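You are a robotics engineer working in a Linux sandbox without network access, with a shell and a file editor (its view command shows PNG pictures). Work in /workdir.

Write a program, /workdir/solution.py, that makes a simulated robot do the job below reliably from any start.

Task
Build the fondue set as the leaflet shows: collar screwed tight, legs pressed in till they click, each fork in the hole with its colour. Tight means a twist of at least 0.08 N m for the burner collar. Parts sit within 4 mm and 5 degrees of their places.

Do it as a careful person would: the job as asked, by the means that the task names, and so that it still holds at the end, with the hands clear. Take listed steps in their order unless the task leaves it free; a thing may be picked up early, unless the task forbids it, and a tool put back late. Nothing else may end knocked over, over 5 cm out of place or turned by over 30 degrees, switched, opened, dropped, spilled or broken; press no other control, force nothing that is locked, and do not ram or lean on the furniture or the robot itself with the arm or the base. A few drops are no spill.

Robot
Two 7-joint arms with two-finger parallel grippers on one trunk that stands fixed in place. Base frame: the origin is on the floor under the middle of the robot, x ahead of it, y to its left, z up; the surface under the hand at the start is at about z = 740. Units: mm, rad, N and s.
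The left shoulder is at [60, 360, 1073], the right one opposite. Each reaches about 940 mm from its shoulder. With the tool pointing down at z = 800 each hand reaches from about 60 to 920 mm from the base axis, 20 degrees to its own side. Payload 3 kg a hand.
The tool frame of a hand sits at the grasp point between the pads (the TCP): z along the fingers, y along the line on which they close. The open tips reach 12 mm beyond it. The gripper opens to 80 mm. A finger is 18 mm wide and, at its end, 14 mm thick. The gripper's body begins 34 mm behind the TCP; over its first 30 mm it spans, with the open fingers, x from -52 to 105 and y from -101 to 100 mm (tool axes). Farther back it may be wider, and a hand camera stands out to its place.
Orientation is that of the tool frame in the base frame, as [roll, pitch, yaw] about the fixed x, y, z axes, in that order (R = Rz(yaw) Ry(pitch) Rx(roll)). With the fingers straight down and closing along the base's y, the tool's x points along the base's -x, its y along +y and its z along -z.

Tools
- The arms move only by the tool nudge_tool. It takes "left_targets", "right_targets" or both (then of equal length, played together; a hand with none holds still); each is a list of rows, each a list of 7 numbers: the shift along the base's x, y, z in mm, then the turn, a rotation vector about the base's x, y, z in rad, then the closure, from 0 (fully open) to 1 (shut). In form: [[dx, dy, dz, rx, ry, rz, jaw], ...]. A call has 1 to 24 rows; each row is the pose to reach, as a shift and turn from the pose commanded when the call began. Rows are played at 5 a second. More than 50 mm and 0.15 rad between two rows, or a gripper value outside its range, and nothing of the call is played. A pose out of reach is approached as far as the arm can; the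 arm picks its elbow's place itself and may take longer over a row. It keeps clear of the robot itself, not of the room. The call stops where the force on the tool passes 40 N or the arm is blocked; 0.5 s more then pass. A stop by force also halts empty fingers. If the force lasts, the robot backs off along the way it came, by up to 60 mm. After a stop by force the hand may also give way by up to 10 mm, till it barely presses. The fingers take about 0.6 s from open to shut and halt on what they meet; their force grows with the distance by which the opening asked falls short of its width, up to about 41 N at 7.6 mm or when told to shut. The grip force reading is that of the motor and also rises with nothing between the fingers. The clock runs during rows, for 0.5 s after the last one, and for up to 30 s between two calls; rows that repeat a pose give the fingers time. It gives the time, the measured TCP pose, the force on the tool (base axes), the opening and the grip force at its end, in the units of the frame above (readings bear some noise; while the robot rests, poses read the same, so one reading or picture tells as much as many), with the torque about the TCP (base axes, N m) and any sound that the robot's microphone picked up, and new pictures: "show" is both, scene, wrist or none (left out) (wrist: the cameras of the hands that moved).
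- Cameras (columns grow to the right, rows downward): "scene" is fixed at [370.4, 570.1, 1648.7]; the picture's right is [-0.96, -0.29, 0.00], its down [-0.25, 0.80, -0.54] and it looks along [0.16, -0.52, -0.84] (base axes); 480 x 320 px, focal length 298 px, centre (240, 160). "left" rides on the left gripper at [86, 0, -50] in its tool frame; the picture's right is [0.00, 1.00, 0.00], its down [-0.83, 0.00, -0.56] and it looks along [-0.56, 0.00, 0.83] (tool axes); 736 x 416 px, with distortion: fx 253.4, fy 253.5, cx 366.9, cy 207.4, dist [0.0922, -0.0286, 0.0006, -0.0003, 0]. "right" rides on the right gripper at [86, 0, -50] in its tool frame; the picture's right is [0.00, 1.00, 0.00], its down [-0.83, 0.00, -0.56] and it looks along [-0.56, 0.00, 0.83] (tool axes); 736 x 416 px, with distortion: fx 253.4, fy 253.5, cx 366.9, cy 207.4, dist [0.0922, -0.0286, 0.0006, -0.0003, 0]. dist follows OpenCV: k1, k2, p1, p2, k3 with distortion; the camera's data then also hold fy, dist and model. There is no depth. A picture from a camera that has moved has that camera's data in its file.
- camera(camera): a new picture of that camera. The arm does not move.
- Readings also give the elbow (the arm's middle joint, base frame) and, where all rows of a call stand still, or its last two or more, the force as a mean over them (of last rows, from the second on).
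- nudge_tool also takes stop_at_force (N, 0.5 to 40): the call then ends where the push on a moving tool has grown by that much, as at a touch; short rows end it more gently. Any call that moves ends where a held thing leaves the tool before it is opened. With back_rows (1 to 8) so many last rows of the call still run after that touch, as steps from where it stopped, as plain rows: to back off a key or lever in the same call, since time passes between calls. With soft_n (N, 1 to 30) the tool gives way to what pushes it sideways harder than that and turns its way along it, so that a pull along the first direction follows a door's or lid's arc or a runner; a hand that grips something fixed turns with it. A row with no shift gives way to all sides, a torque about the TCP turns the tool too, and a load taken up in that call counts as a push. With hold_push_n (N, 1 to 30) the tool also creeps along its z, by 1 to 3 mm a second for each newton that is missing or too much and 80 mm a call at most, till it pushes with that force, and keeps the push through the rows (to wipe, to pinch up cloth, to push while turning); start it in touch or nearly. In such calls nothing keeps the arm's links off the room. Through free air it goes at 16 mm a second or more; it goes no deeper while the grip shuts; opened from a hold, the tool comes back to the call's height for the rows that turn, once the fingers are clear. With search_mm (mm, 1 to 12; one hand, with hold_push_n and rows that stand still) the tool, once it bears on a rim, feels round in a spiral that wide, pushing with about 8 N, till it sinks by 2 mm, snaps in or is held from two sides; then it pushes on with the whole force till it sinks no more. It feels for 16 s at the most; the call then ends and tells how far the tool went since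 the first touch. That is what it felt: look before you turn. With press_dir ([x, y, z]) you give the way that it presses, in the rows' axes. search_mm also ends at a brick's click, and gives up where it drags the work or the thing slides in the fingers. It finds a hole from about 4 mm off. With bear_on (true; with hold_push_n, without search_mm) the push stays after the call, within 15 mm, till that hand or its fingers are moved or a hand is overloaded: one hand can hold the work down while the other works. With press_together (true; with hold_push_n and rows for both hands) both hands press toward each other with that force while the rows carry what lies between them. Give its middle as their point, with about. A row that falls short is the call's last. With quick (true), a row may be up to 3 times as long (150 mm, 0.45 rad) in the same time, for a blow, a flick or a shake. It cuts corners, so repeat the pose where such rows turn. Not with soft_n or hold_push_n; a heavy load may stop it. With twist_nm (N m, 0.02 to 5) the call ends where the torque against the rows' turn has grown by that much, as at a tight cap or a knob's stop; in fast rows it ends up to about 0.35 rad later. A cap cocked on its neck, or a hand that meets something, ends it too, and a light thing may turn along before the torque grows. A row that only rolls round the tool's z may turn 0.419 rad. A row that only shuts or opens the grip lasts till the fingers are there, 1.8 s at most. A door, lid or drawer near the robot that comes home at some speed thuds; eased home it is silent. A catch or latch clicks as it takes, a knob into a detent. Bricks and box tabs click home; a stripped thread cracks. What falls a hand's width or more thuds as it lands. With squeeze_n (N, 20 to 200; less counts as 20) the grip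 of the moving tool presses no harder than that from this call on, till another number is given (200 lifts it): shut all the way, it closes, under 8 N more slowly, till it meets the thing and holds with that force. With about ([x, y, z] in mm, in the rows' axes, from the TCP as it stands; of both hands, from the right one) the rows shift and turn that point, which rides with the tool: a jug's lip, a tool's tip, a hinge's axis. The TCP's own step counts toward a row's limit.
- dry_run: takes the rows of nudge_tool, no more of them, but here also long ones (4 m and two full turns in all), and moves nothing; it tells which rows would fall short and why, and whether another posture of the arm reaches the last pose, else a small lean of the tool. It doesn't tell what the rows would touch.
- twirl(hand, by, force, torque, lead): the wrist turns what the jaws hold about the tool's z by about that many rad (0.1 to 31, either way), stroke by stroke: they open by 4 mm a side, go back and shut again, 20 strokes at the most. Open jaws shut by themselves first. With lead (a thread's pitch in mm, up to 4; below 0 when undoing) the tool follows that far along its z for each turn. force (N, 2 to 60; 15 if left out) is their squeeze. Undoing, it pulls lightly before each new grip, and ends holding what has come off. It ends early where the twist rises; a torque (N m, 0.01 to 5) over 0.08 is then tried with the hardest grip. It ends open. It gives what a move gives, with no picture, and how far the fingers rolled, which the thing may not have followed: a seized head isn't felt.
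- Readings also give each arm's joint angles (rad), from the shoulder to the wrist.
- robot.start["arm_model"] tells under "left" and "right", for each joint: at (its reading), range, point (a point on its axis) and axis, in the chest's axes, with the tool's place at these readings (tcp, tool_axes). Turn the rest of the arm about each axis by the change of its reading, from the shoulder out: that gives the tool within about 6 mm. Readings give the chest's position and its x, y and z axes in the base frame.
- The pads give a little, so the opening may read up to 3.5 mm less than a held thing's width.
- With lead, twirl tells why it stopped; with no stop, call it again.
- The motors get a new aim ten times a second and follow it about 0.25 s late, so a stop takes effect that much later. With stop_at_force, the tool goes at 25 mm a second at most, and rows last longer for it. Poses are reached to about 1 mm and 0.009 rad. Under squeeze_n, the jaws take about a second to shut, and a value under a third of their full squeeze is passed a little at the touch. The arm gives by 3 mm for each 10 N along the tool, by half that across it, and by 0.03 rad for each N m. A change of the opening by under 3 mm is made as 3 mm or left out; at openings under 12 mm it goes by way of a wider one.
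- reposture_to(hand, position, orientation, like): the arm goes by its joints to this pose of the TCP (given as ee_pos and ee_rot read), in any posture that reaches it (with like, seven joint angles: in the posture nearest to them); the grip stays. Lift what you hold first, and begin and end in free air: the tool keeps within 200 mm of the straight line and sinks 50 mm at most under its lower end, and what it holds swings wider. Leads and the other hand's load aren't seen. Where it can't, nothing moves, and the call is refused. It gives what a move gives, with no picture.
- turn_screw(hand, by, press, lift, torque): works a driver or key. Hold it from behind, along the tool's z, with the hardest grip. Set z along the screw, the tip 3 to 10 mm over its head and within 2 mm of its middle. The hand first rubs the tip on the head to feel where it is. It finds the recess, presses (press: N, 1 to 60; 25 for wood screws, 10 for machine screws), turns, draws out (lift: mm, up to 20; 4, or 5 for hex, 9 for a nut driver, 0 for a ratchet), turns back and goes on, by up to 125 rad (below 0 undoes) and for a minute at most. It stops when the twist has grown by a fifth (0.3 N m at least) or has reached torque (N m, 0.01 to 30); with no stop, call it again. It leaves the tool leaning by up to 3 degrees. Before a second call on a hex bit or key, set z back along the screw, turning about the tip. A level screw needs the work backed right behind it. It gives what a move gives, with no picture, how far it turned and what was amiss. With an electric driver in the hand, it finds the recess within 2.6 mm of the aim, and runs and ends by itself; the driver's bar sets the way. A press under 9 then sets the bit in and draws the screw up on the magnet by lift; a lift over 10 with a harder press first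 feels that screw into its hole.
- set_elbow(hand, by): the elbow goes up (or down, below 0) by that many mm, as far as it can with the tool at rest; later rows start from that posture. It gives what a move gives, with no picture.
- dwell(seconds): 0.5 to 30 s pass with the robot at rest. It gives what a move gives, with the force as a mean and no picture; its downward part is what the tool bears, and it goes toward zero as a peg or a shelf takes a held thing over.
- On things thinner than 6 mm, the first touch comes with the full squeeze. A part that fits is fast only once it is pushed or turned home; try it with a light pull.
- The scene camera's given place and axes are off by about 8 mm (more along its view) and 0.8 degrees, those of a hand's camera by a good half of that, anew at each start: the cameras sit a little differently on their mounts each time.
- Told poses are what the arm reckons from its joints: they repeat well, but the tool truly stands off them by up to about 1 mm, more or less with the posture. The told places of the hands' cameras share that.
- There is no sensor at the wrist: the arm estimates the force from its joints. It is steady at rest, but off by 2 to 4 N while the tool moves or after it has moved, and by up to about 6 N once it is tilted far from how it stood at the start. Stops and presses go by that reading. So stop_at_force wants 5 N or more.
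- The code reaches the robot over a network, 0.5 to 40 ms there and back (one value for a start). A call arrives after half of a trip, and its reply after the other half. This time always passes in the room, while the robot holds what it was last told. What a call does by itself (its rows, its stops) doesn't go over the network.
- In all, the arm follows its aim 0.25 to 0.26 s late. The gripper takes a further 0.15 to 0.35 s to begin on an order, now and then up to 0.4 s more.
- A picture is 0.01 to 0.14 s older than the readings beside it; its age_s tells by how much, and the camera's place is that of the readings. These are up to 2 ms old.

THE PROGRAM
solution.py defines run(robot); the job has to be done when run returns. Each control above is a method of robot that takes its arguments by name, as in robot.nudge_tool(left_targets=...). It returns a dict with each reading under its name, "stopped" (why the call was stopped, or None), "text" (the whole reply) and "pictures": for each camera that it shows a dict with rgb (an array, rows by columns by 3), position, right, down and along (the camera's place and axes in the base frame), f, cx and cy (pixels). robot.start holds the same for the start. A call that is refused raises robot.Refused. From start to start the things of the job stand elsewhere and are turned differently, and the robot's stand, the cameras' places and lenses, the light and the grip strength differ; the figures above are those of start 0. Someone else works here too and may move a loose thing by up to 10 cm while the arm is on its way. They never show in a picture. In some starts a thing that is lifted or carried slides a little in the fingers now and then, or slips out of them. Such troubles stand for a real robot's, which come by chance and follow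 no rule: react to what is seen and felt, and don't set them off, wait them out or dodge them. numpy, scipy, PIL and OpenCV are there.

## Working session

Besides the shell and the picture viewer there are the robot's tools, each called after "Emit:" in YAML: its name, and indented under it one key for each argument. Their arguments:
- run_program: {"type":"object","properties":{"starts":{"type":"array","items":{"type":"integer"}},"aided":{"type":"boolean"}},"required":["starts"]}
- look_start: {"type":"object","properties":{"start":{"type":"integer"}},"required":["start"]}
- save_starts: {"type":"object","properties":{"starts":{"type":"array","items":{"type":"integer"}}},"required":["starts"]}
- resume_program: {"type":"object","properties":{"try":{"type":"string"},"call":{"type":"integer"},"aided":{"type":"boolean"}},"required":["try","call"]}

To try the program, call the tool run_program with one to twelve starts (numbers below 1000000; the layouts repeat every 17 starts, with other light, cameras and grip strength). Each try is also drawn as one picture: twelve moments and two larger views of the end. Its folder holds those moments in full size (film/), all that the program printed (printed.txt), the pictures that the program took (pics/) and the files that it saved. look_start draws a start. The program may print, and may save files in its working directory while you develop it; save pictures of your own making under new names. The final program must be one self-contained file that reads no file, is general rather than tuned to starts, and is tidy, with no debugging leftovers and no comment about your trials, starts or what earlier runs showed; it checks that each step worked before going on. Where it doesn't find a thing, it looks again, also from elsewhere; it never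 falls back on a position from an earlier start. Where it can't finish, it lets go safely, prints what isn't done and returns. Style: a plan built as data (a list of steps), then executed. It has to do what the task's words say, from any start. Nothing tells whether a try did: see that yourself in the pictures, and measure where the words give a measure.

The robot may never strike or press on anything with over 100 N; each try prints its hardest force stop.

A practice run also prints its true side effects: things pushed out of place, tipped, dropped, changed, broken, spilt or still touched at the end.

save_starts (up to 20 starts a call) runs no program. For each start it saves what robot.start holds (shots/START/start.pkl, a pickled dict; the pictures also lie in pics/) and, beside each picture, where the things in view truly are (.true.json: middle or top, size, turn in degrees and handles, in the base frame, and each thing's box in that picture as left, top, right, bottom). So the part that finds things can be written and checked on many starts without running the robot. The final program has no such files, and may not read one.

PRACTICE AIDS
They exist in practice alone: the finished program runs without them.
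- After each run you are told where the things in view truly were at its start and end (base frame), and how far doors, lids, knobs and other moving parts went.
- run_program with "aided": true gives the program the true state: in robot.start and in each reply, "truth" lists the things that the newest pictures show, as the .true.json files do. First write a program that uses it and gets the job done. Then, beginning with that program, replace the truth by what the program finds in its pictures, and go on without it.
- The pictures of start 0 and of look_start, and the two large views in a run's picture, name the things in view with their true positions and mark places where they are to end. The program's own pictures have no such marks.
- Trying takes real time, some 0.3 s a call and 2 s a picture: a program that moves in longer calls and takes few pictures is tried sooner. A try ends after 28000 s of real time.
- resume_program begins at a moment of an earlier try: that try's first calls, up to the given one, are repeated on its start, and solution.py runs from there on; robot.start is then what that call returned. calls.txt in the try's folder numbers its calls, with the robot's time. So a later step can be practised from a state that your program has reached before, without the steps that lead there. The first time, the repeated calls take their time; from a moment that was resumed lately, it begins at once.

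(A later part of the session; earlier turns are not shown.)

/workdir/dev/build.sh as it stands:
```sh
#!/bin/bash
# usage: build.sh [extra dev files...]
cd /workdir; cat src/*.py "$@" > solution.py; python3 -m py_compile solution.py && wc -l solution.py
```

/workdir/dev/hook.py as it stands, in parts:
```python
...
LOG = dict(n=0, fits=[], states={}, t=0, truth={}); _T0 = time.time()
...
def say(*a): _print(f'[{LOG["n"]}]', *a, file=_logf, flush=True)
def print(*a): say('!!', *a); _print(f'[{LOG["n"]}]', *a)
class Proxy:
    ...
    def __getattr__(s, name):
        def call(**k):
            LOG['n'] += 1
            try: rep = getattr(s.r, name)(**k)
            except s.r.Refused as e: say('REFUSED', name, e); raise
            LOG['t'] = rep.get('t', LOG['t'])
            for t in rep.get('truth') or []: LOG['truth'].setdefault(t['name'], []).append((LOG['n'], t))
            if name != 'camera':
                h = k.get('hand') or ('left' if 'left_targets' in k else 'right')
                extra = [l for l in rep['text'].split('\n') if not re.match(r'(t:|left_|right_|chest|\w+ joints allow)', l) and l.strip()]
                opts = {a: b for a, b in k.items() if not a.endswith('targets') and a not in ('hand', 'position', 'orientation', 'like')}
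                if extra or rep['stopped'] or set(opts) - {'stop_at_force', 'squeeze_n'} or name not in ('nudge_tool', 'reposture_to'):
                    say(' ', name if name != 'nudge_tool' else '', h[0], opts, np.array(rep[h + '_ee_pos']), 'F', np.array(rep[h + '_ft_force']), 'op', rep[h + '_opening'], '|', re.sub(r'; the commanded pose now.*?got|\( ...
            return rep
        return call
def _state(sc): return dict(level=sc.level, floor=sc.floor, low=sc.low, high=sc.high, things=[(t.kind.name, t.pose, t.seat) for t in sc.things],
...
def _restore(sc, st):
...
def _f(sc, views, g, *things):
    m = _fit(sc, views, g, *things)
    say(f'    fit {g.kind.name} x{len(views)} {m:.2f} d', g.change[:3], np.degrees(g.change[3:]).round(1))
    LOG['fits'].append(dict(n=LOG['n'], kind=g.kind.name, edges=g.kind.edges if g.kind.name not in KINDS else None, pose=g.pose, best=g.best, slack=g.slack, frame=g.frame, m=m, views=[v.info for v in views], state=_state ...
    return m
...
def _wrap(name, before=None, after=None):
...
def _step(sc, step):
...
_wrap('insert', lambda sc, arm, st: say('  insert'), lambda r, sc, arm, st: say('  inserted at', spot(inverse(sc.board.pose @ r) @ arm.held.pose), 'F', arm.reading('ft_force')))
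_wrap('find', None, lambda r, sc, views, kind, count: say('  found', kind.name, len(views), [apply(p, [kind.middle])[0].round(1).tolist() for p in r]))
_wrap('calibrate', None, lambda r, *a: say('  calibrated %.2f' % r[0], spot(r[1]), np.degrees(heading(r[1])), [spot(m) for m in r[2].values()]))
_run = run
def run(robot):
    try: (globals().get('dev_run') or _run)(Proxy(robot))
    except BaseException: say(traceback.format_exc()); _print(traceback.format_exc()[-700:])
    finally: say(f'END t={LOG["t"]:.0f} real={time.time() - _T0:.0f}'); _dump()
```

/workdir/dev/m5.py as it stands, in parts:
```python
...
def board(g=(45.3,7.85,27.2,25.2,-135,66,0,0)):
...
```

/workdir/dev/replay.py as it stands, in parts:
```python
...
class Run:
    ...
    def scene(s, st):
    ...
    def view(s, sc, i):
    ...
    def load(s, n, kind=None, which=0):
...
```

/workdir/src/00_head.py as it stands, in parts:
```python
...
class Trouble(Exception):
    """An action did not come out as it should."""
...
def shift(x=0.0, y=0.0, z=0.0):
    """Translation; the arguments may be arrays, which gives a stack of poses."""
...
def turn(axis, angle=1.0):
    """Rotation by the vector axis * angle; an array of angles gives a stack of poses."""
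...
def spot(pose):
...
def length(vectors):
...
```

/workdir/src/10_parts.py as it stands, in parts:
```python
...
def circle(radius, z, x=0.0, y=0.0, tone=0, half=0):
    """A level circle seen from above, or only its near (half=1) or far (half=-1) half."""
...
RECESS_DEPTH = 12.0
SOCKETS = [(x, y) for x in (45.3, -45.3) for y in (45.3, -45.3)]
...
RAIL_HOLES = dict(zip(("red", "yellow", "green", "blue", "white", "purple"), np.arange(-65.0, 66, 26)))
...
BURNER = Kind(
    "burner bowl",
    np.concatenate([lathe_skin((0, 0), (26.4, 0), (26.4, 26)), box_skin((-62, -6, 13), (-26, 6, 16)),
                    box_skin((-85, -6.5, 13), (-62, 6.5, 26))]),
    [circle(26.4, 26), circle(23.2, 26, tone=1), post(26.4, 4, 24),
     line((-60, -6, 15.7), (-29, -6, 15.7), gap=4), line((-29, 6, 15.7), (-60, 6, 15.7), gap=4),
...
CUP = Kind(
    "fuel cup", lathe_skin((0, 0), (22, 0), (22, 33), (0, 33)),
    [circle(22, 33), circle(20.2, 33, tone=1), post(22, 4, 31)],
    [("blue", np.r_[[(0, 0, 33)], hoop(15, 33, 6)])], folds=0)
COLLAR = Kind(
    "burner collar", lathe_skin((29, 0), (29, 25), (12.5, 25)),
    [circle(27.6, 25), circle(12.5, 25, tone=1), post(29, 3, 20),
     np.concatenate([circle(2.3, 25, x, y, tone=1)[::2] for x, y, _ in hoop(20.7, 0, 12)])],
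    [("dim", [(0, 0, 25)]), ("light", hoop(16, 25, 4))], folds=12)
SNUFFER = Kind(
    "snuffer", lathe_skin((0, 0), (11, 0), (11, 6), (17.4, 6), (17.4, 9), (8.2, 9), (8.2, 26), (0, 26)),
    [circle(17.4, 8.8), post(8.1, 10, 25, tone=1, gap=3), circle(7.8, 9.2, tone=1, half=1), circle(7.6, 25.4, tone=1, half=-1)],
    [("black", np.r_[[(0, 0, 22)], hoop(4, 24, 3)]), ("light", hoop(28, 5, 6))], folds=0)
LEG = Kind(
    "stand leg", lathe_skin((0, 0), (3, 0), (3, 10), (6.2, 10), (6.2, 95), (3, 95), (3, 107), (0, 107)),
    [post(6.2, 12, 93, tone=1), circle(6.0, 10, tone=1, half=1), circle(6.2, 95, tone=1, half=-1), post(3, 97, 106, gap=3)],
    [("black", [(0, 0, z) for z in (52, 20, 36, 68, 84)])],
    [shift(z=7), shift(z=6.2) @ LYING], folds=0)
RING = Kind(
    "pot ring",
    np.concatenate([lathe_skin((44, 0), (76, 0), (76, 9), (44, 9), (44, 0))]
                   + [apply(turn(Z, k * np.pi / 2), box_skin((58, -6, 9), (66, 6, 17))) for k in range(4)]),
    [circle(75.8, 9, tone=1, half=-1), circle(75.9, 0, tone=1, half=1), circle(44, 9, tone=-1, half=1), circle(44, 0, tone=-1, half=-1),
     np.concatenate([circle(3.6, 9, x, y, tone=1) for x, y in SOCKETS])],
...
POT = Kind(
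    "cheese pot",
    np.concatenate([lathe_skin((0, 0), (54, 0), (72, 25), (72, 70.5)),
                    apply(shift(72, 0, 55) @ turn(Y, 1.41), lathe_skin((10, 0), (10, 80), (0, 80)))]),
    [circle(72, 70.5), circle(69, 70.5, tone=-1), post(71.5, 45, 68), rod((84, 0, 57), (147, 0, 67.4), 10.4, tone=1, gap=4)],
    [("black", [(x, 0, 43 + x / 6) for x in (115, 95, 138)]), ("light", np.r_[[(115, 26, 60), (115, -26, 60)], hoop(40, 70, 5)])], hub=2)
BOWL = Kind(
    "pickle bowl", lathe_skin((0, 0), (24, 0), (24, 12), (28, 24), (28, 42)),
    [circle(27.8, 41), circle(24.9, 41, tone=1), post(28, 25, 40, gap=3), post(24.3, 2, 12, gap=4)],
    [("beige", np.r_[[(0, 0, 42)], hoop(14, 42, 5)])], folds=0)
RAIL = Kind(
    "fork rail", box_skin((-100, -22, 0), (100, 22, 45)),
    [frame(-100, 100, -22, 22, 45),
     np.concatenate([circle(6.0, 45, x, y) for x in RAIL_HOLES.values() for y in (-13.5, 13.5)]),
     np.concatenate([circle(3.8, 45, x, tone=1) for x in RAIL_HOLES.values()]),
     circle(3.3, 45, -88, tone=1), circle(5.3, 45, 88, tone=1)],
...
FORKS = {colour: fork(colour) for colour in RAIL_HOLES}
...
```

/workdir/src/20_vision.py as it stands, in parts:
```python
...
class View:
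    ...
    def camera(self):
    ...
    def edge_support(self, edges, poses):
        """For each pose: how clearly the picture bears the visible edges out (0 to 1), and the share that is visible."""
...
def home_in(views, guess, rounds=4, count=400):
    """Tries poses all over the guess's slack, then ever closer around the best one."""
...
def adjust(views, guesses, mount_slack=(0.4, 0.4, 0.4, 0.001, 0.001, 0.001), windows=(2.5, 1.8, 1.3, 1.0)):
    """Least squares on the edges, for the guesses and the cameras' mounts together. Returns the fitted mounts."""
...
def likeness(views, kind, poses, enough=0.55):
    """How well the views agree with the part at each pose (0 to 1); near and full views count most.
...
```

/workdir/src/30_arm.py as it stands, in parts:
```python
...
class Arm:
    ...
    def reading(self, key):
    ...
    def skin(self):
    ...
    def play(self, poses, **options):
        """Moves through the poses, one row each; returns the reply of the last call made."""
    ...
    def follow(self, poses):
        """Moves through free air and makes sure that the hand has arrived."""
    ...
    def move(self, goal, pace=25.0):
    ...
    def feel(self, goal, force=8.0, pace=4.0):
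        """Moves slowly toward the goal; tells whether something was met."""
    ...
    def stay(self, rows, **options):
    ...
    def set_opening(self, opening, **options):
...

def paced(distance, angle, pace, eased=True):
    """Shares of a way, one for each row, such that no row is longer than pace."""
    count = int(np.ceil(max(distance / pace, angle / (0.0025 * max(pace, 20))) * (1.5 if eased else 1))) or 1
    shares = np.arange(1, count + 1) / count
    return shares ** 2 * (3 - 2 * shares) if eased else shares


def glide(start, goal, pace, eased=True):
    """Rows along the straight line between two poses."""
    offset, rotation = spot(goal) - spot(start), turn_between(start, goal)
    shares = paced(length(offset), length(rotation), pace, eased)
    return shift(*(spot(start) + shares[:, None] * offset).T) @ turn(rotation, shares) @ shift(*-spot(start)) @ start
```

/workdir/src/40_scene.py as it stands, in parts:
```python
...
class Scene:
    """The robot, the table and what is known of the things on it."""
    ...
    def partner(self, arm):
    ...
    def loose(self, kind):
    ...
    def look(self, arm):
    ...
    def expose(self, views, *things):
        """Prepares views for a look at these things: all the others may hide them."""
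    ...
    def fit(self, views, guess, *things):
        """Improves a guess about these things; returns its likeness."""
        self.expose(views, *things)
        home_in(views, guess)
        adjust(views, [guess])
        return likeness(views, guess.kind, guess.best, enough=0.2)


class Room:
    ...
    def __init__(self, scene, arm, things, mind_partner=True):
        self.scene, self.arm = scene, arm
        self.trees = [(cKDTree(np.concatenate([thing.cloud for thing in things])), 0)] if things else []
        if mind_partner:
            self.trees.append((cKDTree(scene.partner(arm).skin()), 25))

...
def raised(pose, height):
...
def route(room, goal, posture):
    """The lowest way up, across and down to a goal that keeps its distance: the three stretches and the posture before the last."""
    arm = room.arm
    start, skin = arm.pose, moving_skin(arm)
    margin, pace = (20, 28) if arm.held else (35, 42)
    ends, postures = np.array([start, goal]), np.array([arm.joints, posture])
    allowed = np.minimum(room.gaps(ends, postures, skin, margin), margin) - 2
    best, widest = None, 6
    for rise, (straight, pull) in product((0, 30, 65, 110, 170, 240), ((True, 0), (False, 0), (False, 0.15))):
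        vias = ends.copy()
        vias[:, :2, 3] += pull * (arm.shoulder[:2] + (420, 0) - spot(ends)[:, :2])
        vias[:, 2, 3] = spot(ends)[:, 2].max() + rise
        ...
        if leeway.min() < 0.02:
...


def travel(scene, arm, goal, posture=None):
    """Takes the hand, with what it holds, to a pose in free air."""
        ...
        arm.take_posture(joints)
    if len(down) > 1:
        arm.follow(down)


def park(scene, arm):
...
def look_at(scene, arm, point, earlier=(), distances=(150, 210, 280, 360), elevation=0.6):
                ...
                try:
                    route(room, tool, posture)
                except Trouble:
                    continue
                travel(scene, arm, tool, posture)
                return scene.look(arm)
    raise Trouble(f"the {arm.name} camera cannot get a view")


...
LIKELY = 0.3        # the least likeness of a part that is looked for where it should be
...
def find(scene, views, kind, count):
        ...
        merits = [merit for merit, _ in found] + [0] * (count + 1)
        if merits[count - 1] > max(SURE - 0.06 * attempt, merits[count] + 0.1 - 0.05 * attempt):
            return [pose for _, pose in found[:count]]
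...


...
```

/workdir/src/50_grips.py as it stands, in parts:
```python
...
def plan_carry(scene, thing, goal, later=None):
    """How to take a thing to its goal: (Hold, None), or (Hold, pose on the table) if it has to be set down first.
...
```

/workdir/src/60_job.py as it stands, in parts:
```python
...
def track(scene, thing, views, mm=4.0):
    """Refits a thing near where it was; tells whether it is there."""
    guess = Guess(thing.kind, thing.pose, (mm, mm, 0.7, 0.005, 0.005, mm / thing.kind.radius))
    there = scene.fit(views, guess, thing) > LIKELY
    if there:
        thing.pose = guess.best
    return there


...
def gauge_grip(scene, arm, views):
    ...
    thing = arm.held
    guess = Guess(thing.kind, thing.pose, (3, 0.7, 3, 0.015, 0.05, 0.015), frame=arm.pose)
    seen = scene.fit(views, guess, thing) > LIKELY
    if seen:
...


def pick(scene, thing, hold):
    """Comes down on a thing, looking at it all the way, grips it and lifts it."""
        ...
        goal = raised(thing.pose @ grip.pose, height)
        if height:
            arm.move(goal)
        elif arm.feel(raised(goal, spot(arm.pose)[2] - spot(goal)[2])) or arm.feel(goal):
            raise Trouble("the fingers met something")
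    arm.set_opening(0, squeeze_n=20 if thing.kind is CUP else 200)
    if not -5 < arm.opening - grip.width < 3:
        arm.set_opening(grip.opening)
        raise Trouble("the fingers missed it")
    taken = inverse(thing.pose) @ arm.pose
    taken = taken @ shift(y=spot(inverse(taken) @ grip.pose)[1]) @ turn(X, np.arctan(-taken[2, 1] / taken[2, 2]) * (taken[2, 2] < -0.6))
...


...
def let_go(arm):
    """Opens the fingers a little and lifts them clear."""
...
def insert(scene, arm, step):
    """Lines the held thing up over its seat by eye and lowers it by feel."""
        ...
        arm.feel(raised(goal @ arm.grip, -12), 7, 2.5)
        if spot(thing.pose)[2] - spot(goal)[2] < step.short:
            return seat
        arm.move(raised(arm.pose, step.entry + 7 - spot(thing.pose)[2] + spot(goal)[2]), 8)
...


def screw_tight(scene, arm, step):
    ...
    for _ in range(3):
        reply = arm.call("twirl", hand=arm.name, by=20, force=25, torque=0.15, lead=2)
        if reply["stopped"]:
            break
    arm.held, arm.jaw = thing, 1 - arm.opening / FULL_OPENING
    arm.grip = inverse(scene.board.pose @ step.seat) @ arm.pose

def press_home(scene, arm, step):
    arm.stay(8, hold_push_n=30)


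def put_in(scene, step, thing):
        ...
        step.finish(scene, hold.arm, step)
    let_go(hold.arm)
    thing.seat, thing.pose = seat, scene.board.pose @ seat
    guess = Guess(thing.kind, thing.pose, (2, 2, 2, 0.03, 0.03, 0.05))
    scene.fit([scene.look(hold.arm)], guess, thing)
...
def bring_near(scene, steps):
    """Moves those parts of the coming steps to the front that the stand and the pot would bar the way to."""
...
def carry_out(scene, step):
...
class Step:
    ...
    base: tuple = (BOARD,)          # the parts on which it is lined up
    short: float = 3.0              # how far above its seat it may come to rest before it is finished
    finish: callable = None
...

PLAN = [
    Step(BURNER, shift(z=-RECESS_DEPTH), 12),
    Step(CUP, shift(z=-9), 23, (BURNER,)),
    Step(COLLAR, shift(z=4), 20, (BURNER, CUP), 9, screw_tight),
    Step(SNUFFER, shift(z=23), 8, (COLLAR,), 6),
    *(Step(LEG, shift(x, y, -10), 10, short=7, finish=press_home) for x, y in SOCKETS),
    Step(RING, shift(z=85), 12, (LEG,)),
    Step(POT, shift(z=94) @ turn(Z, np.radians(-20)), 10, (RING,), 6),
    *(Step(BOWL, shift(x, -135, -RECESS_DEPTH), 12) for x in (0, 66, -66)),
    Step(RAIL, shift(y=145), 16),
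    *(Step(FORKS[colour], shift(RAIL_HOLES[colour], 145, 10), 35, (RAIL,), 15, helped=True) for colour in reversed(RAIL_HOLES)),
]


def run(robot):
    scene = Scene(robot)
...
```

View /workdir/tmp/a.png

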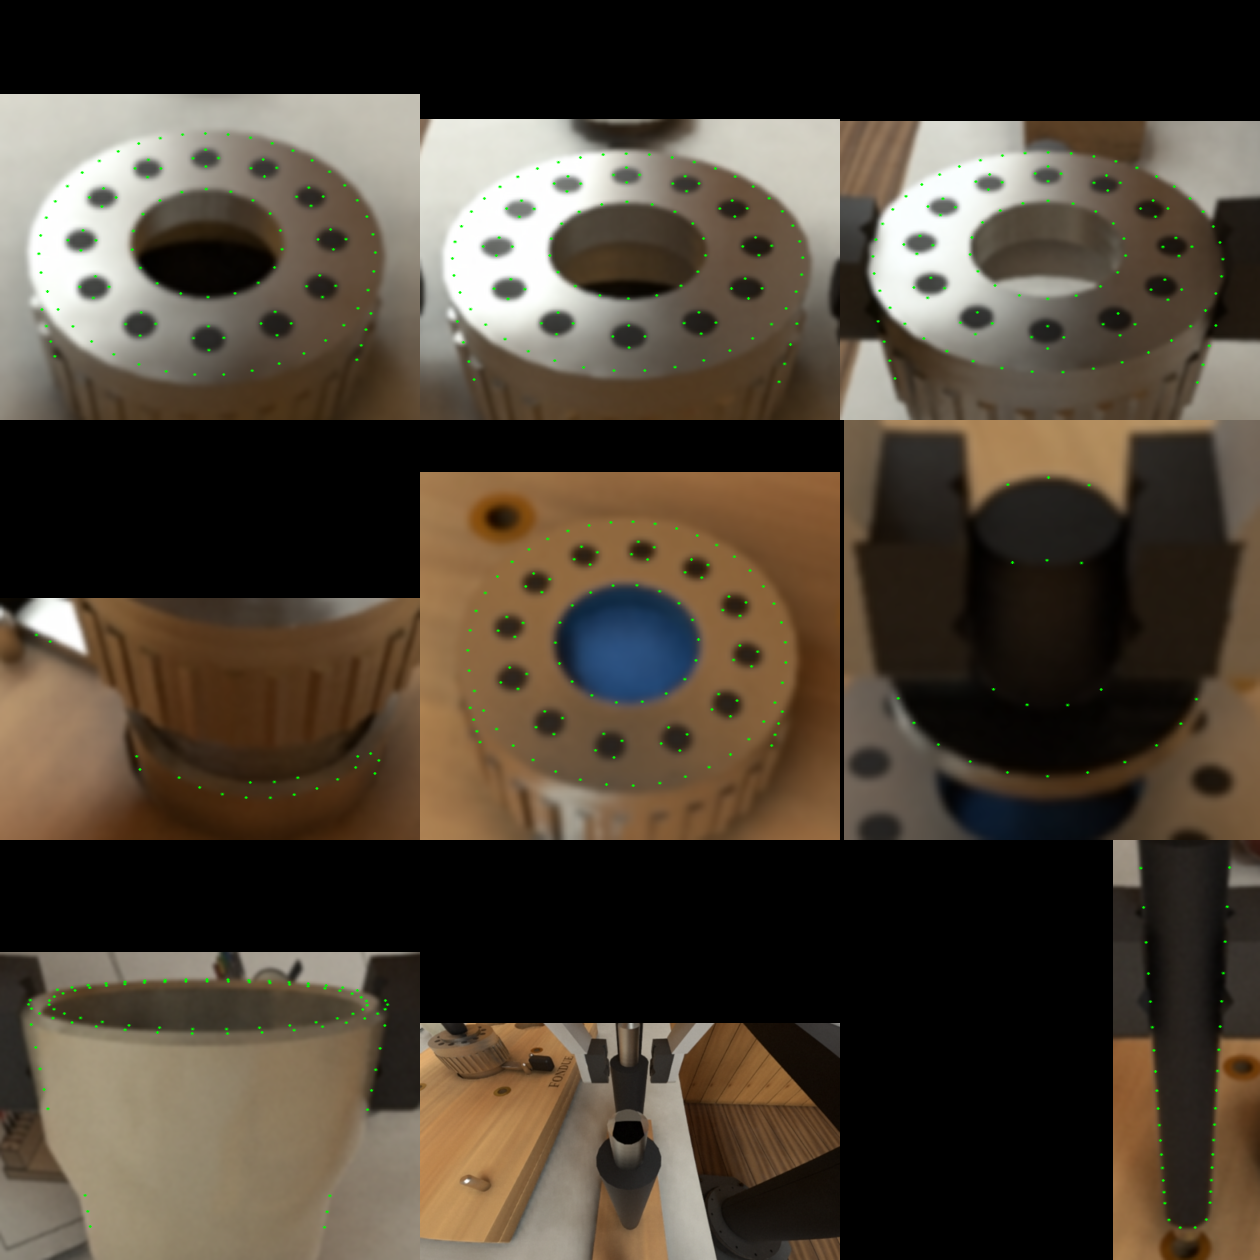

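```bash
cd /workdir; python3 - <<'EOF'
p='/workdir/src/10_parts.py'; s=open(p).read()
s=s.replace("circle(27.6, 25)","circle(28.6, 25)")
open(p,'w').write(s)
p='/workdir/src/30_arm.py'; s=open(p).read()
a=s.index('def paced'); b=s.index('def glide')
s=s[:a]+'''def paced(distance, angle, pace, eased=True):
    """Shares of a way, one for each row, such that no row is longer than pace."""
    count = int(np.ceil(max(distance / pace, angle / (0.003 * max(pace, 20)), 1e-3))) + 2 * eased
    middles = np.arange(count) + 0.5
    steps = np.minimum(1, np.minimum(middles, count - middles) / 2) if eased else np.ones(count)
    return np.cumsum(steps) / steps.sum()


'''+s[b:]
open(p,'w').write(s)
p='/workdir/src/40_scene.py'; s=open(p).read()
s=s.replace("    if len(down) > 1:\n","    if length(spot(goal) - spot(across[-1])) > 1:\n")
s=s.replace("margin, pace = (20, 28) if arm.held else (35, 42)","margin, pace = (20, 28) if arm.held else (35, 44)")
open(p,'w').write(s)
EOF
cat > dev/x1.py <<'EOF'
def _load(robot, run, i):
    import glob
    n, st = pickle.load(open(glob.glob(f'/workdir/runs/{run}*/log.pkl')[0], 'rb'))['states'][i]
    LOG['n'] = n; sc = Scene(robot); _restore(sc, st); return sc
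def tr(robot, arm, *names):
    r = robot.camera(camera=arm.name)
    return [(t['name'][-6:], t['centre'], t['yaw'], t['tilt']) for t in r.get('truth', []) if any(n in t['name'] for n in names)]
def dev_run(robot):
    sc = _load(robot, '009', 2); step = PLAN[2]; th = sc.loose(COLLAR)[0]
    hold, stop = plan_carry(sc, th, sc.board.pose @ step.seat); pick(sc, th, hold); arm = hold.arm
    insert(sc, arm, step); say(tr(robot, arm, 'collar', 'bowl', 'board'))
    arm.held = None
    for k in range(7):
        arm.set_opening(68); arm.follow(glide(arm.pose, arm.pose @ turn(Z, -1.3 if k == 0 else -1.3), 44) ); arm.follow(glide(arm.pose, arm.pose @ turn(Z, -1.3 * (k > 0)), 44))
        say('open', arm.reading('moment'), tr(robot, arm, 'collar', 'burner bowl', 'board'))
        arm.set_opening(0)
        for j in range(2):
            r = arm.call('nudge_tool', right_targets=[[0, 0, 0, 0, 0, -0.13 * (i + 1), 1] for i in range(10)], twist_nm=0.25)
            say('turned', arm.reading('moment'), arm.reading('ft_force'), spot(arm.pose))
            if r['stopped']: break
        if r['stopped']: break
    say('end', arm.reading('moment'), tr(robot, arm, 'collar', 'burner bowl', 'board'))
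EOF
dev/build.sh dev/hook.py dev/x1.py; python3 -c "
import pickle
L=pickle.load(open('runs/009_start0/log.pkl','rb'))
for k,v in L['truth'].items():
    if 'fork' not in k or 'red' in k or 'rail' in k: print(k,{a:b for a,b in v[-1][1].items() if a not in('name','box')})
print([(n,t['centre'],t['yaw']) for n,t in L['truth']['burner collar'] if n>120][:12])
"
```

```text
1555 solution.py
fondue board {'centre': [672.0, -36.0, 761.0], 'size': [350.0, 210.0, 42.0], 'yaw': -85.0, 'tilt': 0, 'foot_top_z': [740.0, 782.0]}
burner bowl {'centre': [642.0, -39.0, 767.0], 'size': [53.0, 112.0, 27.0], 'yaw': -87.0, 'tilt': 0, 'foot_top_z': [754.0, 781.0]}
fuel cup {'centre': [667.0, -30.0, 774.0], 'size': [44.0, 44.0, 33.0], 'yaw': 111.0, 'tilt': 0, 'foot_top_z': [758.0, 791.0]}
snuffer {'centre': [670.0, -38.0, 805.0], 'size': [35.0, 35.0, 26.0], 'yaw': -113.0, 'tilt': 0, 'foot_top_z': [792.0, 818.0]}
pot ring {'centre': [518.0, -458.0, 748.0], 'size': [152.0, 152.0, 17.0], 'yaw': -22.0, 'tilt': 0, 'foot_top_z': [740.0, 757.0]}
cheese pot {'centre': [766.0, -388.0, 778.0], 'size': [144.0, 223.0, 76.0], 'yaw': 90.0, 'tilt': 0, 'foot_top_z': [740.0, 816.0]}
fork rail {'centre': [745.0, 340.0, 762.0], 'size': [44.0, 200.0, 45.0], 'yaw': -177.0, 'tilt': 0, 'foot_top_z': [740.0, 785.0]}
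red dipping fork {'centre': [531.0, 318.0, 760.0], 'size': [13.0, 13.0, 215.0], 'yaw': -95.0, 'tilt': 90, 'foot_top_z': [752.0, 768.0]}
pickle bowl {'centre': [839.0, -168.0, 761.0], 'size': [56.0, 53.0, 42.0], 'yaw': -43.0, 'tilt': 0, 'foot_top_z': [740.0, 782.0]}
burner collar {'centre': [671.0, -38.0, 785.0], 'size': [59.0, 56.0, 25.0], 'yaw': 107.0, 'tilt': 0, 'foot_top_z': [773.0, 798.0]}
stand leg {'centre': [475.0, 161.0, 800.0], 'size': [13.0, 13.0, 107.0], 'yaw': -85.0, 'tilt': 0, 'foot_top_z': [747.0, 854.0]}
[(121, [474.0, -108.0, 752.0], 62.0), (122, [474.0, -108.0, 752.0], 62.0), (123, [474.0, -108.0, 752.0], 62.0), (124, [474.0, -108.0, 752.0], 62.0), (125, [473.0, -108.0, 753.0], 61.0), (126, [473.0, -108.0, 788.0], 61.0), (127, [473.0, -108.0, 788.0], 61.0), (128, [569.0, -68.0, 825.0], 76.0), (129, [665.0, -27.0, 825.0], 91.0), (130, [665.0, -26.0, 806.0], 91.0), (131, [665.0, -26.0, 806.0], 91.0), (132, [666.0, -27.0, 803.0], 91.0)]
```

Emit:
resume_program:
  try: "009_start0"
  call: 113
  aided: true

```text
start 0: the program ran to its end; ended at 272 s after 0 calls; force stops 0; side effects: none; picture: runs/010_start0/film.png
truly, at the start (base frame, mm): fondue board middle [667.0, -30.0, 761.0], turned -89.0 degrees; burner bowl middle [495.0, -261.0, 753.0], turned -99.0 degrees; fuel cup middle [461.0, -187.0, 756.0], turned -175.0 degrees; snuffer middle [471.0, -9.0, 753.0], turned -75.0 degrees; pot ring middle [518.0, -458.0, 748.0], turned -22.0 degrees; cheese pot middle [766.0, -388.0, 778.0], turned 90.0 degrees; fork rail middle [745.0, 340.0, 762.0], turned -177.0 degrees; red dipping fork middle [531.0, 318.0, 760.0], turned -95.0 degrees; yellow dipping fork middle [540.0, 420.0, 760.0], turned -95.0 degrees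; green dipping fork middle [526.0, 250.0, 760.0], turned -95.0 degrees; blue dipping fork middle [537.0, 386.0, 760.0], turned -95.0 degrees; white dipping fork middle [529.0, 284.0, 760.0], turned -95.0 degrees; purple dipping fork middle [534.0, 352.0, 760.0], turned -95.0 degrees; pickle bowl middle [826.0, 214.0, 761.0], turned -136.0 degrees; pickle bowl middle [846.0, 87.0, 761.0], turned 131.0 degrees; pickle bowl middle [839.0, -168.0, 761.0], turned -43.0 degrees
truly, at the end (base frame, mm): fondue board middle [667.0, -30.0, 761.0], turned -89.0 degrees; burner bowl middle [638.0, -30.0, 767.0], turned -89.0 degrees; fuel cup middle [667.0, -29.0, 774.0], turned -175.0 degrees; snuffer middle [471.0, -9.0, 753.0], turned -75.0 degrees; pot ring middle [518.0, -458.0, 748.0], turned -22.0 degrees; cheese pot middle [766.0, -388.0, 778.0], turned 90.0 degrees; fork rail middle [745.0, 340.0, 762.0], turned -177.0 degrees; red dipping fork middle [531.0, 318.0, 760.0], turned -95.0 degrees; yellow dipping fork middle [540.0, 420.0, 760.0], turned -95.0 degrees; green dipping fork middle [526.0, 250.0, 760.0], turned -95.0 degrees; blue dipping fork middle [537.0, 386.0, 760.0], turned -95.0 degrees; white dipping fork middle [529.0, 284.0, 760.0], turned -95.0 degrees; purple dipping fork middle [534.0, 352.0, 760.0], turned -95.0 degrees; pickle bowl middle [826.0, 214.0, 761.0], turned -136.0 degrees; pickle bowl middle [846.0, 87.0, 761.0], turned 131.0 degrees; pickle bowl middle [839.0, -168.0, 761.0], turned -43.0 degrees
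31, in run
    try: (globals().get('dev_run') or _run)(Proxy(robot))
         ~~~~~~~~~~~~~~~~~~~~~~~~~~~~~~~~~~^^^^^^^^^^^^^^
  File "solution.py", line 1542, in dev_run
    sc = _load(robot, '009', 2); step = PLAN[2]; th = sc.loose(COLLAR)[0]
  File "solution.py", line 1537, in _load
    LOG['n'] = n; sc = Scene(robot); _restore(sc, st); return sc
                       ~~~~~^^^^^^^
  File "solution.py", line 808, in __init__
    self.arms = [Arm(robot, name, readings) for name in ("left", "right")]
                 ~~~^^^^^^^^^^^^^^^^^^^^^^^
  File "solution.py", line 642, in __init__
    picture = robot.start["pictures"][name]
              ~~~~~~~~~~~~~~~~~~~~~~~^^^^^^
KeyError: 'left'
```

```bash
cd /workdir; python3 - <<'EOF'
s=open('dev/hook.py').read()
s=s.replace("    try: (globals()","    LOG['start'] = {k: v for k, v in robot.start.items() if k != 'pictures'}; LOG['start']['pictures'] = {h: {k: v for k, v in p.items() if k != 'rgb'} for h, p in robot.start.get('pictures', {}).items()}\n    try: (globals()")
s=s.replace("_run = run\n","""def _load(robot, run, i):
    import glob
    L = pickle.load(open(glob.glob(f'/workdir/runs/{run}*/log.pkl')[0], 'rb')); n, st = L['states'][i]
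    robot.start = LOG['start'] = L.get('start') or pickle.load(open('/workdir/shots/0/start.pkl', 'rb'))
    LOG['n'] = n; sc = Scene(robot); _restore(sc, st); sc.arms[0].readings.update(robot.dwell(seconds=0.5)); return sc
def tr(robot, arm, *names):
    r = robot.camera(camera=arm.name)
    return [(t['name'][-6:], t['centre'], t['yaw'], t['tilt']) for t in r.get('truth', []) if any(n in t['name'] for n in names)]
_run = run
""")
open('dev/hook.py','w').write(s)
s=open('dev/x1.py').read(); open('dev/x1.py','w').write(s[s.index('def dev_run'):])
EOF
dev/build.sh dev/hook.py dev/x1.py; python3 -c "
import pickle
L=pickle.load(open('runs/009_start0/log.pkl','rb'))
print([(n,t['centre'],t['yaw']) for n,t in L['truth']['burner collar'] if n>132][:8])
"
```

```text
1557 solution.py
[(133, [666.0, -27.0, 788.0], 85.0), (134, [665.0, -31.0, 785.0], 45.0), (135, [666.0, -32.0, 785.0], -126.0), (136, [666.0, -32.0, 785.0], 103.0), (137, [666.0, -32.0, 785.0], 103.0), (138, [666.0, -32.0, 785.0], 103.0), (139, [666.0, -32.0, 785.0], 103.0), (140, [666.0, -32.0, 785.0], 103.0)]
```

Emit:
resume_program:
  try: "009_start0"
  call: 113
  aided: true

```text
start 0: the program ran to its end; ended at 322 s after 30 calls; force stops 0; side effects: w cover is still touched; picture: runs/011_start0/film.png
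truly, at the start (base frame, mm): fondue board middle [667.0, -30.0, 761.0], turned -89.0 degrees; burner bowl middle [495.0, -261.0, 753.0], turned -99.0 degrees; fuel cup middle [461.0, -187.0, 756.0], turned -175.0 degrees; snuffer middle [471.0, -9.0, 753.0], turned -75.0 degrees; pot ring middle [518.0, -458.0, 748.0], turned -22.0 degrees; cheese pot middle [766.0, -388.0, 778.0], turned 90.0 degrees; fork rail middle [745.0, 340.0, 762.0], turned -177.0 degrees; red dipping fork middle [531.0, 318.0, 760.0], turned -95.0 degrees; yellow dipping fork middle [540.0, 420.0, 760.0], turned -95.0 degrees; green dipping fork middle [526.0, 250.0, 760.0], turned -95.0 degrees; blue dipping fork middle [537.0, 386.0, 760.0], turned -95.0 degrees; white dipping fork middle [529.0, 284.0, 760.0], turned -95.0 degrees; purple dipping fork middle [534.0, 352.0, 760.0], turned -95.0 degrees; pickle bowl middle [826.0, 214.0, 761.0], turned -136.0 degrees; pickle bowl middle [846.0, 87.0, 761.0], turned 131.0 degrees; pickle bowl middle [839.0, -168.0, 761.0], turned -43.0 degrees
truly, at the end (base frame, mm): fondue board middle [667.0, -30.0, 761.0], turned -89.0 degrees; burner bowl middle [638.0, -30.0, 767.0], turned -90.0 degrees; fuel cup middle [667.0, -31.0, 774.0], turned -172.0 degrees; snuffer middle [471.0, -9.0, 753.0], turned -75.0 degrees; cheese pot middle [766.0, -388.0, 778.0], turned 90.0 degrees; fork rail middle [745.0, 340.0, 762.0], turned -177.0 degrees; red dipping fork middle [531.0, 318.0, 760.0], turned -95.0 degrees; yellow dipping fork middle [540.0, 420.0, 760.0], turned -95.0 degrees; green dipping fork middle [526.0, 250.0, 760.0], turned -95.0 degrees; blue dipping fork middle [537.0, 386.0, 760.0], turned -95.0 degrees; white dipping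 fork middle [529.0, 284.0, 760.0], turned -95.0 degrees; purple dipping fork middle [534.0, 352.0, 760.0], turned -95.0 degrees; pickle bowl middle [826.0, 214.0, 761.0], turned -136.0 degrees; pickle bowl middle [846.0, 87.0, 761.0], turned 131.0 degrees; pickle bowl middle [839.0, -168.0, 761.0], turned -43.0 degrees; burner collar middle [667.0, -30.0, 810.0], turned 54.0 degrees
tr(robot, arm, 'collar', 'bowl', 'board'))
    ~~~~~~^^^^^^^^^^^^^^^
  File "solution.py", line 1516, in g
    r = f(*a, **k)
  File "solution.py", line 1354, in insert
    views.append(look_at(scene, scene.partner(arm), spot(thing.pose), views[1:]))
                 ~~~~~~~^^^^^^^^^^^^^^^^^^^^^^^^^^^^^^^^^^^^^^^^^^^^^^^^^^^^^^^^
  File "solution.py", line 978, in look_at
    travel(scene, arm, tool, posture)
    ~~~~~~^^^^^^^^^^^^^^^^^^^^^^^^^^^
  File "solution.py", line 936, in travel
    arm.follow(np.r_[up, across])
    ~~~~~~~~~~^^^^^^^^^^^^^^^^^^^
  File "solution.py", line 747, in follow
    raise Trouble(f"the {self.name} arm fell short")
<run_path>.Trouble: the left arm fell short
```

```bash
cd /workdir; cut -c1-260 runs/011*/log.txt
```

```text
[114]   dwell r {'seconds': 0.5} [667.3 -29.2 850.4] F [ 1.7  1.8 -0.2] op 55.4 | 
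[114]   pick right [ 473. -107.  752.] cost 0.5 grip [ 0.  0. 23.] z [ 0.  0. -1.] q [ 0.55  0.19  0.    2.45 -0.    0.5  -1.04]
[118]     fit burner collar x1 0.75 d [-0.22 -1.31  0.72] [ 0.1 -0.  -0.1]
[118]     fit burner collar x1 0.75 d [-0.01 -0.25  0.57] [ 0.1 -0.  -0. ]
[120]     fit burner collar x1 0.78 d [ 0.02 -0.68  0.32] [0. 0. 0.]
[120]     fit burner collar x2 0.77 d [ 0.01  0.45 -0.21] [0.1 0.  0. ]
[123]     fit burner collar x1 0.80 d [-0.3  -1.02  0.11] [ 0.   0.1 -0. ]
[123]     fit burner collar x2 0.78 d [ 0.09  0.69 -0.21] [0.1 0.1 0.1]
[128]     fit burner collar x1 0.73 d [0.15 0.31 0.03] [-0.2 -0.1  0.2]
[128]   picked: op 57.2 F [ 0.5  0.7 -3. ] M [-0.18  0.04  0.14]
[128]   insert
[131]     fit burner collar x1 0.76 d [ 0.26  0.07 -0.14] [-0.   0.1  0. ]
[131]     fit board x1 0.43 d [-0.3  -0.24 -0.03] [ 0. -0. -0.]
[131]     fit base x1 0.42 d [0.51 0.98 0.28] [ 0.   0.  -0.4]
[133]    r {'stop_at_force': 7} [667.  -27.6 802.8] F [ 0.3 -2.   0. ] op 55.9 | stopped in row 8 
[143]    l {} [576.9  66.5 945.1] F [ 2.  -0.7  0.8] op 79.9 | left hand out of reach, approached as far as the arm can: row 5 (row 5: the arm would meet the other arm; short by 4.0 mm and 0.035 rad)
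[143] Traceback (most recent call last):
  File "solution.py", line 1540, in run
    try: (globals().get('dev_run') or _run)(Proxy(robot))
         ~~~~~~~~~~~~~~~~~~~~~~~~~~~~~~~~~~^^^^^^^^^^^^^^
  File "solution.py", line 1546, in dev_run
    insert(sc, arm, step); say(tr(robot, arm, 'collar', 'bowl', 'board'))
    ~~~~~~^^^^^^^^^^^^^^^
  File "solution.py", line 1516, in g
    r = f(*a, **k)
  File "solution.py", line 1354, in insert
    views.append(look_at(scene, scene.partner(arm), spot(thing.pose), views[1:]))
                 ~~~~~~~^^^^^^^^^^^^^^^^^^^^^^^^^^^^^^^^^^^^^^^^^^^^^^^^^^^^^^^^
  File "solution.py", line 978, in look_at
    travel(scene, arm, tool, posture)
    ~~~~~~^^^^^^^^^^^^^^^^^^^^^^^^^^^
  File "solution.py", line 936, in travel
    arm.follow(np.r_[up, across])
    ~~~~~~~~~~^^^^^^^^^^^^^^^^^^^
  File "solution.py", line 747, in follow
    raise Trouble(f"the {self.name} arm fell short")
<run_path>.Trouble: the left arm fell short

[143] END t=322 real=88
```

```bash
cd /workdir; python3 - <<'EOF'
s=open('dev/hook.py').read()
s=s.replace("            return rep\n","""            if name != 'camera':
                LOG.setdefault('reads', {})[LOG['n']] = {a: b for a, b in rep.items() if a.startswith(('left_', 'right_'))}
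            return rep
""")
s=s.replace("say(traceback.format_exc()); _print(traceback.format_exc()[-700:])","e = '\\n'.join(l for l in traceback.format_exc().split('\\n') if not re.match(r'\\s*[~^]+$', l))[-600:]; say(e); _print(e[-300:])")
open('dev/hook.py','w').write(s)
s=open('dev/x1.py').read(); s=s.replace("step = PLAN[2];","step = PLAN[2]; step.short = 14;"); open('dev/x1.py','w').write(s)
EOF
dev/build.sh dev/hook.py dev/x1.py
```

```text
1559 solution.py
```

Emit:
resume_program:
  try: "009_start0"
  call: 113
  aided: true

```text
start 0: the program ran to its end; ended at 358 s after 50 calls; force stops 0; side effects: w cover is still touched; picture: runs/012_start0/film.png
truly, at the start (base frame, mm): fondue board middle [667.0, -30.0, 761.0], turned -89.0 degrees; burner bowl middle [495.0, -261.0, 753.0], turned -99.0 degrees; fuel cup middle [461.0, -187.0, 756.0], turned -175.0 degrees; snuffer middle [471.0, -9.0, 753.0], turned -75.0 degrees; pot ring middle [518.0, -458.0, 748.0], turned -22.0 degrees; cheese pot middle [766.0, -388.0, 778.0], turned 90.0 degrees; fork rail middle [745.0, 340.0, 762.0], turned -177.0 degrees; red dipping fork middle [531.0, 318.0, 760.0], turned -95.0 degrees; yellow dipping fork middle [540.0, 420.0, 760.0], turned -95.0 degrees; green dipping fork middle [526.0, 250.0, 760.0], turned -95.0 degrees; blue dipping fork middle [537.0, 386.0, 760.0], turned -95.0 degrees; white dipping fork middle [529.0, 284.0, 760.0], turned -95.0 degrees; purple dipping fork middle [534.0, 352.0, 760.0], turned -95.0 degrees; pickle bowl middle [826.0, 214.0, 761.0], turned -136.0 degrees; pickle bowl middle [846.0, 87.0, 761.0], turned 131.0 degrees; pickle bowl middle [839.0, -168.0, 761.0], turned -43.0 degrees
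truly, at the end (base frame, mm): fondue board middle [667.0, -30.0, 761.0], turned -89.0 degrees; burner bowl middle [638.0, -31.0, 768.0], turned -89.0 degrees; fuel cup middle [667.0, -30.0, 775.0], turned -175.0 degrees; snuffer middle [471.0, -9.0, 753.0], turned -75.0 degrees; pot ring middle [518.0, -458.0, 748.0], turned -22.0 degrees; cheese pot middle [766.0, -388.0, 778.0], turned 90.0 degrees; fork rail middle [745.0, 340.0, 762.0], turned -177.0 degrees; red dipping fork middle [531.0, 318.0, 760.0], turned -95.0 degrees; yellow dipping fork middle [540.0, 420.0, 760.0], turned -95.0 degrees; green dipping fork middle [526.0, 250.0, 760.0], turned -95.0 degrees; blue dipping fork middle [537.0, 386.0, 760.0], turned -95.0 degrees; white dipping fork middle [529.0, 284.0, 760.0], turned -95.0 degrees; purple dipping fork middle [534.0, 352.0, 760.0], turned -95.0 degrees; pickle bowl middle [826.0, 214.0, 761.0], turned -136.0 degrees; pickle bowl middle [846.0, 87.0, 761.0], turned 131.0 degrees; pickle bowl middle [839.0, -168.0, 761.0], turned -43.0 degrees
```

```bash
cd /workdir; cut -c1-260 runs/012*/log.txt | tail -n +10
```

```text
[128]   picked: op 57.0 F [ 0.1  1.1 -3.3] M [-0.22 -0.04  0.08]
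[128]   insert
[131]     fit burner collar x1 0.76 d [ 0.1   0.07 -0.05] [0.1 0.1 0. ]
[131]     fit board x1 0.41 d [-0.22 -0.05  0.07] [ 0. -0.  0.]
[131]     fit base x1 0.36 d [0.42 1.18 0.32] [-0.   0.  -0.4]
[133]    r {'stop_at_force': 7} [667.7 -28.9 803.5] F [ 0.2 -2.2  0.3] op 56.7 | stopped in row 8 
[133]   inserted at [ 0.19 -1.03 11.26] F [ 0.2 -2.2  0.3]
[134] [(' board', [667.0, -30.0, 761.0], -89.0, 0), ('r bowl', [639.0, -30.0, 768.0], -88.0, 0), ('e bowl', [826.0, 214.0, 761.0], -136.0, 0), ('e bowl', [846.0, 87.0, 761.0], 131.0, 0), ('e bowl', [839.0, -168.0, 761.0], -43.0, 0), ('collar', [668.0, -29.0, 7
[138] open [-0.05  0.06  0.  ] [(' board', [667.0, -30.0, 761.0], -89.0, 0), ('r bowl', [637.0, -30.0, 767.0], -88.0, 0), ('collar', [666.0, -29.0, 792.0], 59.0, 0)]
[140]    r {'twist_nm': 0.25} [667.4 -30.4 803. ] F [ 1.1 -5.9 -1.2] op 55.6 | 
[140] turned [-0.19  0.41  0.16] [ 1.1 -5.9 -1.2] [667.4 -30.4 803. ]
[141]    r {'twist_nm': 0.25} [666.1 -29.1 802.6] F [-2.  -2.3  1. ] op 55.6 | 
[141] turned [-0.19  0.34  0.05] [-2.  -2.3  1. ] [666.1 -29.1 802.6]
[145] open [ 0.05 -0.05  0.07] [(' board', [667.0, -30.0, 761.0], -89.0, 0), ('r bowl', [639.0, -31.0, 767.0], -86.0, 0), ('collar', [668.0, -29.0, 791.0], -90.0, 0)]
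[147]    r {'twist_nm': 0.25} [667.5 -28.7 803.2] F [-0.3  2.2  0.1] op 55.6 | 
[147] turned [-0.23 -0.02  0.08] [-0.3  2.2  0.1] [667.5 -28.7 803.2]
[148]    r {'twist_nm': 0.25} [667.4 -28.6 802.7] F [-0.4  0.4  1.6] op 55.6 | 
[148] turned [-0.36 -0.06  0.06] [-0.4  0.4  1.6] [667.4 -28.6 802.7]
[152] open [0.01 0.04 0.08] [(' board', [667.0, -30.0, 761.0], -89.0, 0), ('r bowl', [638.0, -30.0, 767.0], -89.0, 0), ('collar', [667.0, -29.0, 790.0], 123.0, 0)]
[154]    r {'twist_nm': 0.25} [667.2 -28.5 803.1] F [-1.5  1.8  1.3] op 57.0 | 
[154] turned [-0.26 -0.27  0.13] [-1.5  1.8  1.3] [667.2 -28.5 803.1]
[155]    r {'twist_nm': 0.25} [667.2 -28.5 802.4] F [ 0.6 -1.9  1.6] op 56.7 | 
[155] turned [-0.04 -0.02  0.04] [ 0.6 -1.9  1.6] [667.2 -28.5 802.4]
[159] open [-0.16  0.06  0.16] [(' board', [667.0, -30.0, 761.0], -89.0, 0), ('r bowl', [639.0, -30.0, 767.0], -89.0, 0), ('collar', [668.0, -29.0, 788.0], -25.0, 0)]
[161]    r {'twist_nm': 0.25} [667.3 -28.4 803.2] F [ 0.8 -0.4  0.7] op 57.8 | 
[161] turned [-0.27  0.16  0.03] [ 0.8 -0.4  0.7] [667.3 -28.4 803.2]
[162]    r {'twist_nm': 0.25} [667.5 -28.1 803. ] F [-0.8  0.7  0.3] op 57.5 | stopped in row 4 (right hand): the torque grew by the amount asked; the commanded pose is now the measured one
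[162] turned [-0.05 -0.1   0.14] [-0.8  0.7  0.3] [667.5 -28.1 803. ]
[163] end [-0.05 -0.1   0.14] [(' board', [667.0, -30.0, 761.0], -89.0, 0), ('r bowl', [638.0, -31.0, 768.0], -89.0, 2), ('collar', [668.0, -30.0, 788.0], -120.0, 2)]
[163] END t=358 real=144
```

```bash
cd /workdir; python3 - <<'EOF'
p='/workdir/src/40_scene.py'; s=open(p).read()
s=s.replace('''        """Improves a guess about these things; returns its likeness."""
        self.expose(views, *things)
        home_in(views, guess)
        adjust(views, [guess])
        return likeness(views, guess.kind, guess.best, enough=0.2)
''','''        """Improves a guess about these things; returns its likeness, or None if too little of them shows."""
        self.expose(views, *things)
        if max(view.edge_support(guess.kind.edges, guess.pose)[1] for view in views) < 0.08:
            return None
        home_in(views, guess)
        adjust(views, [guess])
        return likeness(views, guess.kind, guess.best, enough=0.05)
''')
s=s.replace("partner(arm).skin()), 25))","partner(arm).skin()), 45))")
s=s.replace('''                try:
                    route(room, tool, posture)
                except Trouble:
                    continue
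                travel(scene, arm, tool, posture)
                return scene.look(arm)
''','''                with suppress(Trouble):
                    travel(scene, arm, tool, posture)
                    return scene.look(arm)
''')
s=s.replace("merits[count] + 0.1 - 0.05 * attempt)","merits[count] * (1.1 - 0.05 * attempt))")
open(p,'w').write(s)
p='/workdir/src/30_arm.py'; s=open(p).read()
s=s.replace('''            if reply["stopped"]:
                break
''','''            if reply["stopped"] or length(spot(self.pose) - spot(some[-1])) > 15:
                break
''')
open(p,'w').write(s)
p='/workdir/src/60_job.py'; s=open(p).read()
s=s.replace('''    there = scene.fit(views, guess, thing) > LIKELY
    if there:
        thing.pose = guess.best
    return there
''','''    merit = scene.fit(views, guess, thing)
    if merit and merit > LIKELY:
        thing.pose = guess.best
    return merit is None or merit > LIKELY
''').replace("tells whether it is there.","tells whether it may still be there.")
s=s.replace("seen = scene.fit(views, guess, thing) > LIKELY","seen = (scene.fit(views, guess, thing) or 0) > LIKELY")
s=s.replace("(3, 0.7, 3, 0.015, 0.05, 0.015)","(2, 0.7, 3, 0.015, 0.05, 0.015)")
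s=s.replace('''        if height:
            arm.move(goal)
        elif arm.feel(raised(goal, spot(arm.pose)[2] - spot(goal)[2])) or arm.feel(goal):
            raise Trouble("the fingers met something")
''','''        if height:
            arm.move(goal)
        elif length(spot(goal) - spot(arm.pose)) > 1.5:
            over = raised(goal, spot(arm.pose)[2] - spot(goal)[2])
            if length(spot(over) - spot(arm.pose)) > 1.5:
                arm.move(over, 5)
            if arm.feel(goal):
                raise Trouble("the fingers met something")
''')
s=s.replace('''        if spot(thing.pose)[2] - spot(goal)[2] < step.short:
''','''        if step.stops[0] < spot(thing.pose)[2] - spot(goal)[2] < step.stops[1]:
''').replace("    short: float = 3.0              # how far above its seat it may come to rest before it is finished","    stops: tuple = (-4, 3)          # between which heights above its seat it comes to rest if it has gone in")
s=s.replace('by=20, force=25, torque=0.15, lead=2','by=22, force=20, torque=0.15, lead=3')
s=s.replace('''        if reply["stopped"]:
            break
    arm.held''','''        if reply["stopped"] or "twist" in reply["text"]:
            break
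    arm.held''')
s=s.replace('''    arm.stay(8, hold_push_n=30)
''','''    arm.stay(8, hold_push_n=30)
    arm.play(raised(arm.pose, np.array([0.5, 1]) * 0.3 * arm.reading("ft_force")[2]))
''')
s=s.replace('''    let_go(hold.arm)
    thing.seat, thing.pose = seat, scene.board.pose @ seat
''','''    thing.seat = seat
    let_go(hold.arm)
    thing.pose = scene.board.pose @ seat
''')
a=s.index('PLAN = ['); b=s.index('def run')
s=s[:a]+'''PLAN = [
    Step(BURNER, shift(z=-RECESS_DEPTH), 12),
    Step(CUP, shift(z=-8), 22, (BURNER,)),
    Step(COLLAR, shift(z=7.5), 18, (BURNER, CUP), (5, 11), screw_tight),
    Step(SNUFFER, shift(z=26.5), 7, (COLLAR,)),
    *(Step(LEG, shift(x, y, -10), 10, stops=(-4, 7), finish=press_home) for x, y in SOCKETS),
    Step(RING, shift(z=85), 12, (LEG,)),
    Step(POT, shift(z=94) @ turn(Z, np.radians(-20)), 10, (RING,), (-9, 6)),
    *(Step(BOWL, shift(x, -135, -RECESS_DEPTH), 12) for x in (0, 66, -66)),
    Step(RAIL, shift(y=145), 16),
    *(Step(FORKS[colour], shift(RAIL_HOLES[colour], 145, 10), 35, (RAIL,), (-15, 20), helped=True) for colour in reversed(RAIL_HOLES)),
]


'''+s[b:]
open(p,'w').write(s)
s=open('dev/hook.py').read()
s=s.replace("{m:.2f} d'","{-1 if m is None else m:.2f} d'")
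s=s.replace("_wrap('find', None,","_wrap('search', None, lambda r, v, k, *a: say('    search', k.name, len(v), [round(float(m), 2) for m, _ in r]))\n_wrap('find', None,")
open('dev/hook.py','w').write(s)
EOF
cat > dev/from.py <<'EOF'
def dev_run(robot):
    sc = _load(robot, RUN, FIRST)
    for index, step in list(enumerate(PLAN))[FIRST:LAST]:
        if index == 4 and FIRST < 4: bring_near(sc, PLAN[4:])
        carry_out(sc, step)
    _step(sc, PLAN[min(LAST, len(PLAN) - 1)]) if LAST < len(PLAN) else [park(sc, a) for a in sc.arms]
EOF
cat > dev/resume.sh <<'EOF'
#!/bin/bash
# resume.sh RUN FIRST LAST [extra]
cd /workdir; echo "RUN, FIRST, LAST = '$1', $2, $3" > tmp/args.py; dev/build.sh dev/hook.py tmp/args.py dev/from.py $4
python3 -c "
import pickle,glob
print('resume at', pickle.load(open(glob.glob('runs/$1*/log.pkl')[0],'rb'))['states'][$2][0])"
EOF
chmod +x dev/resume.sh; dev/resume.sh 009 2 14
```

```text
1557 solution.py
resume at 113
```

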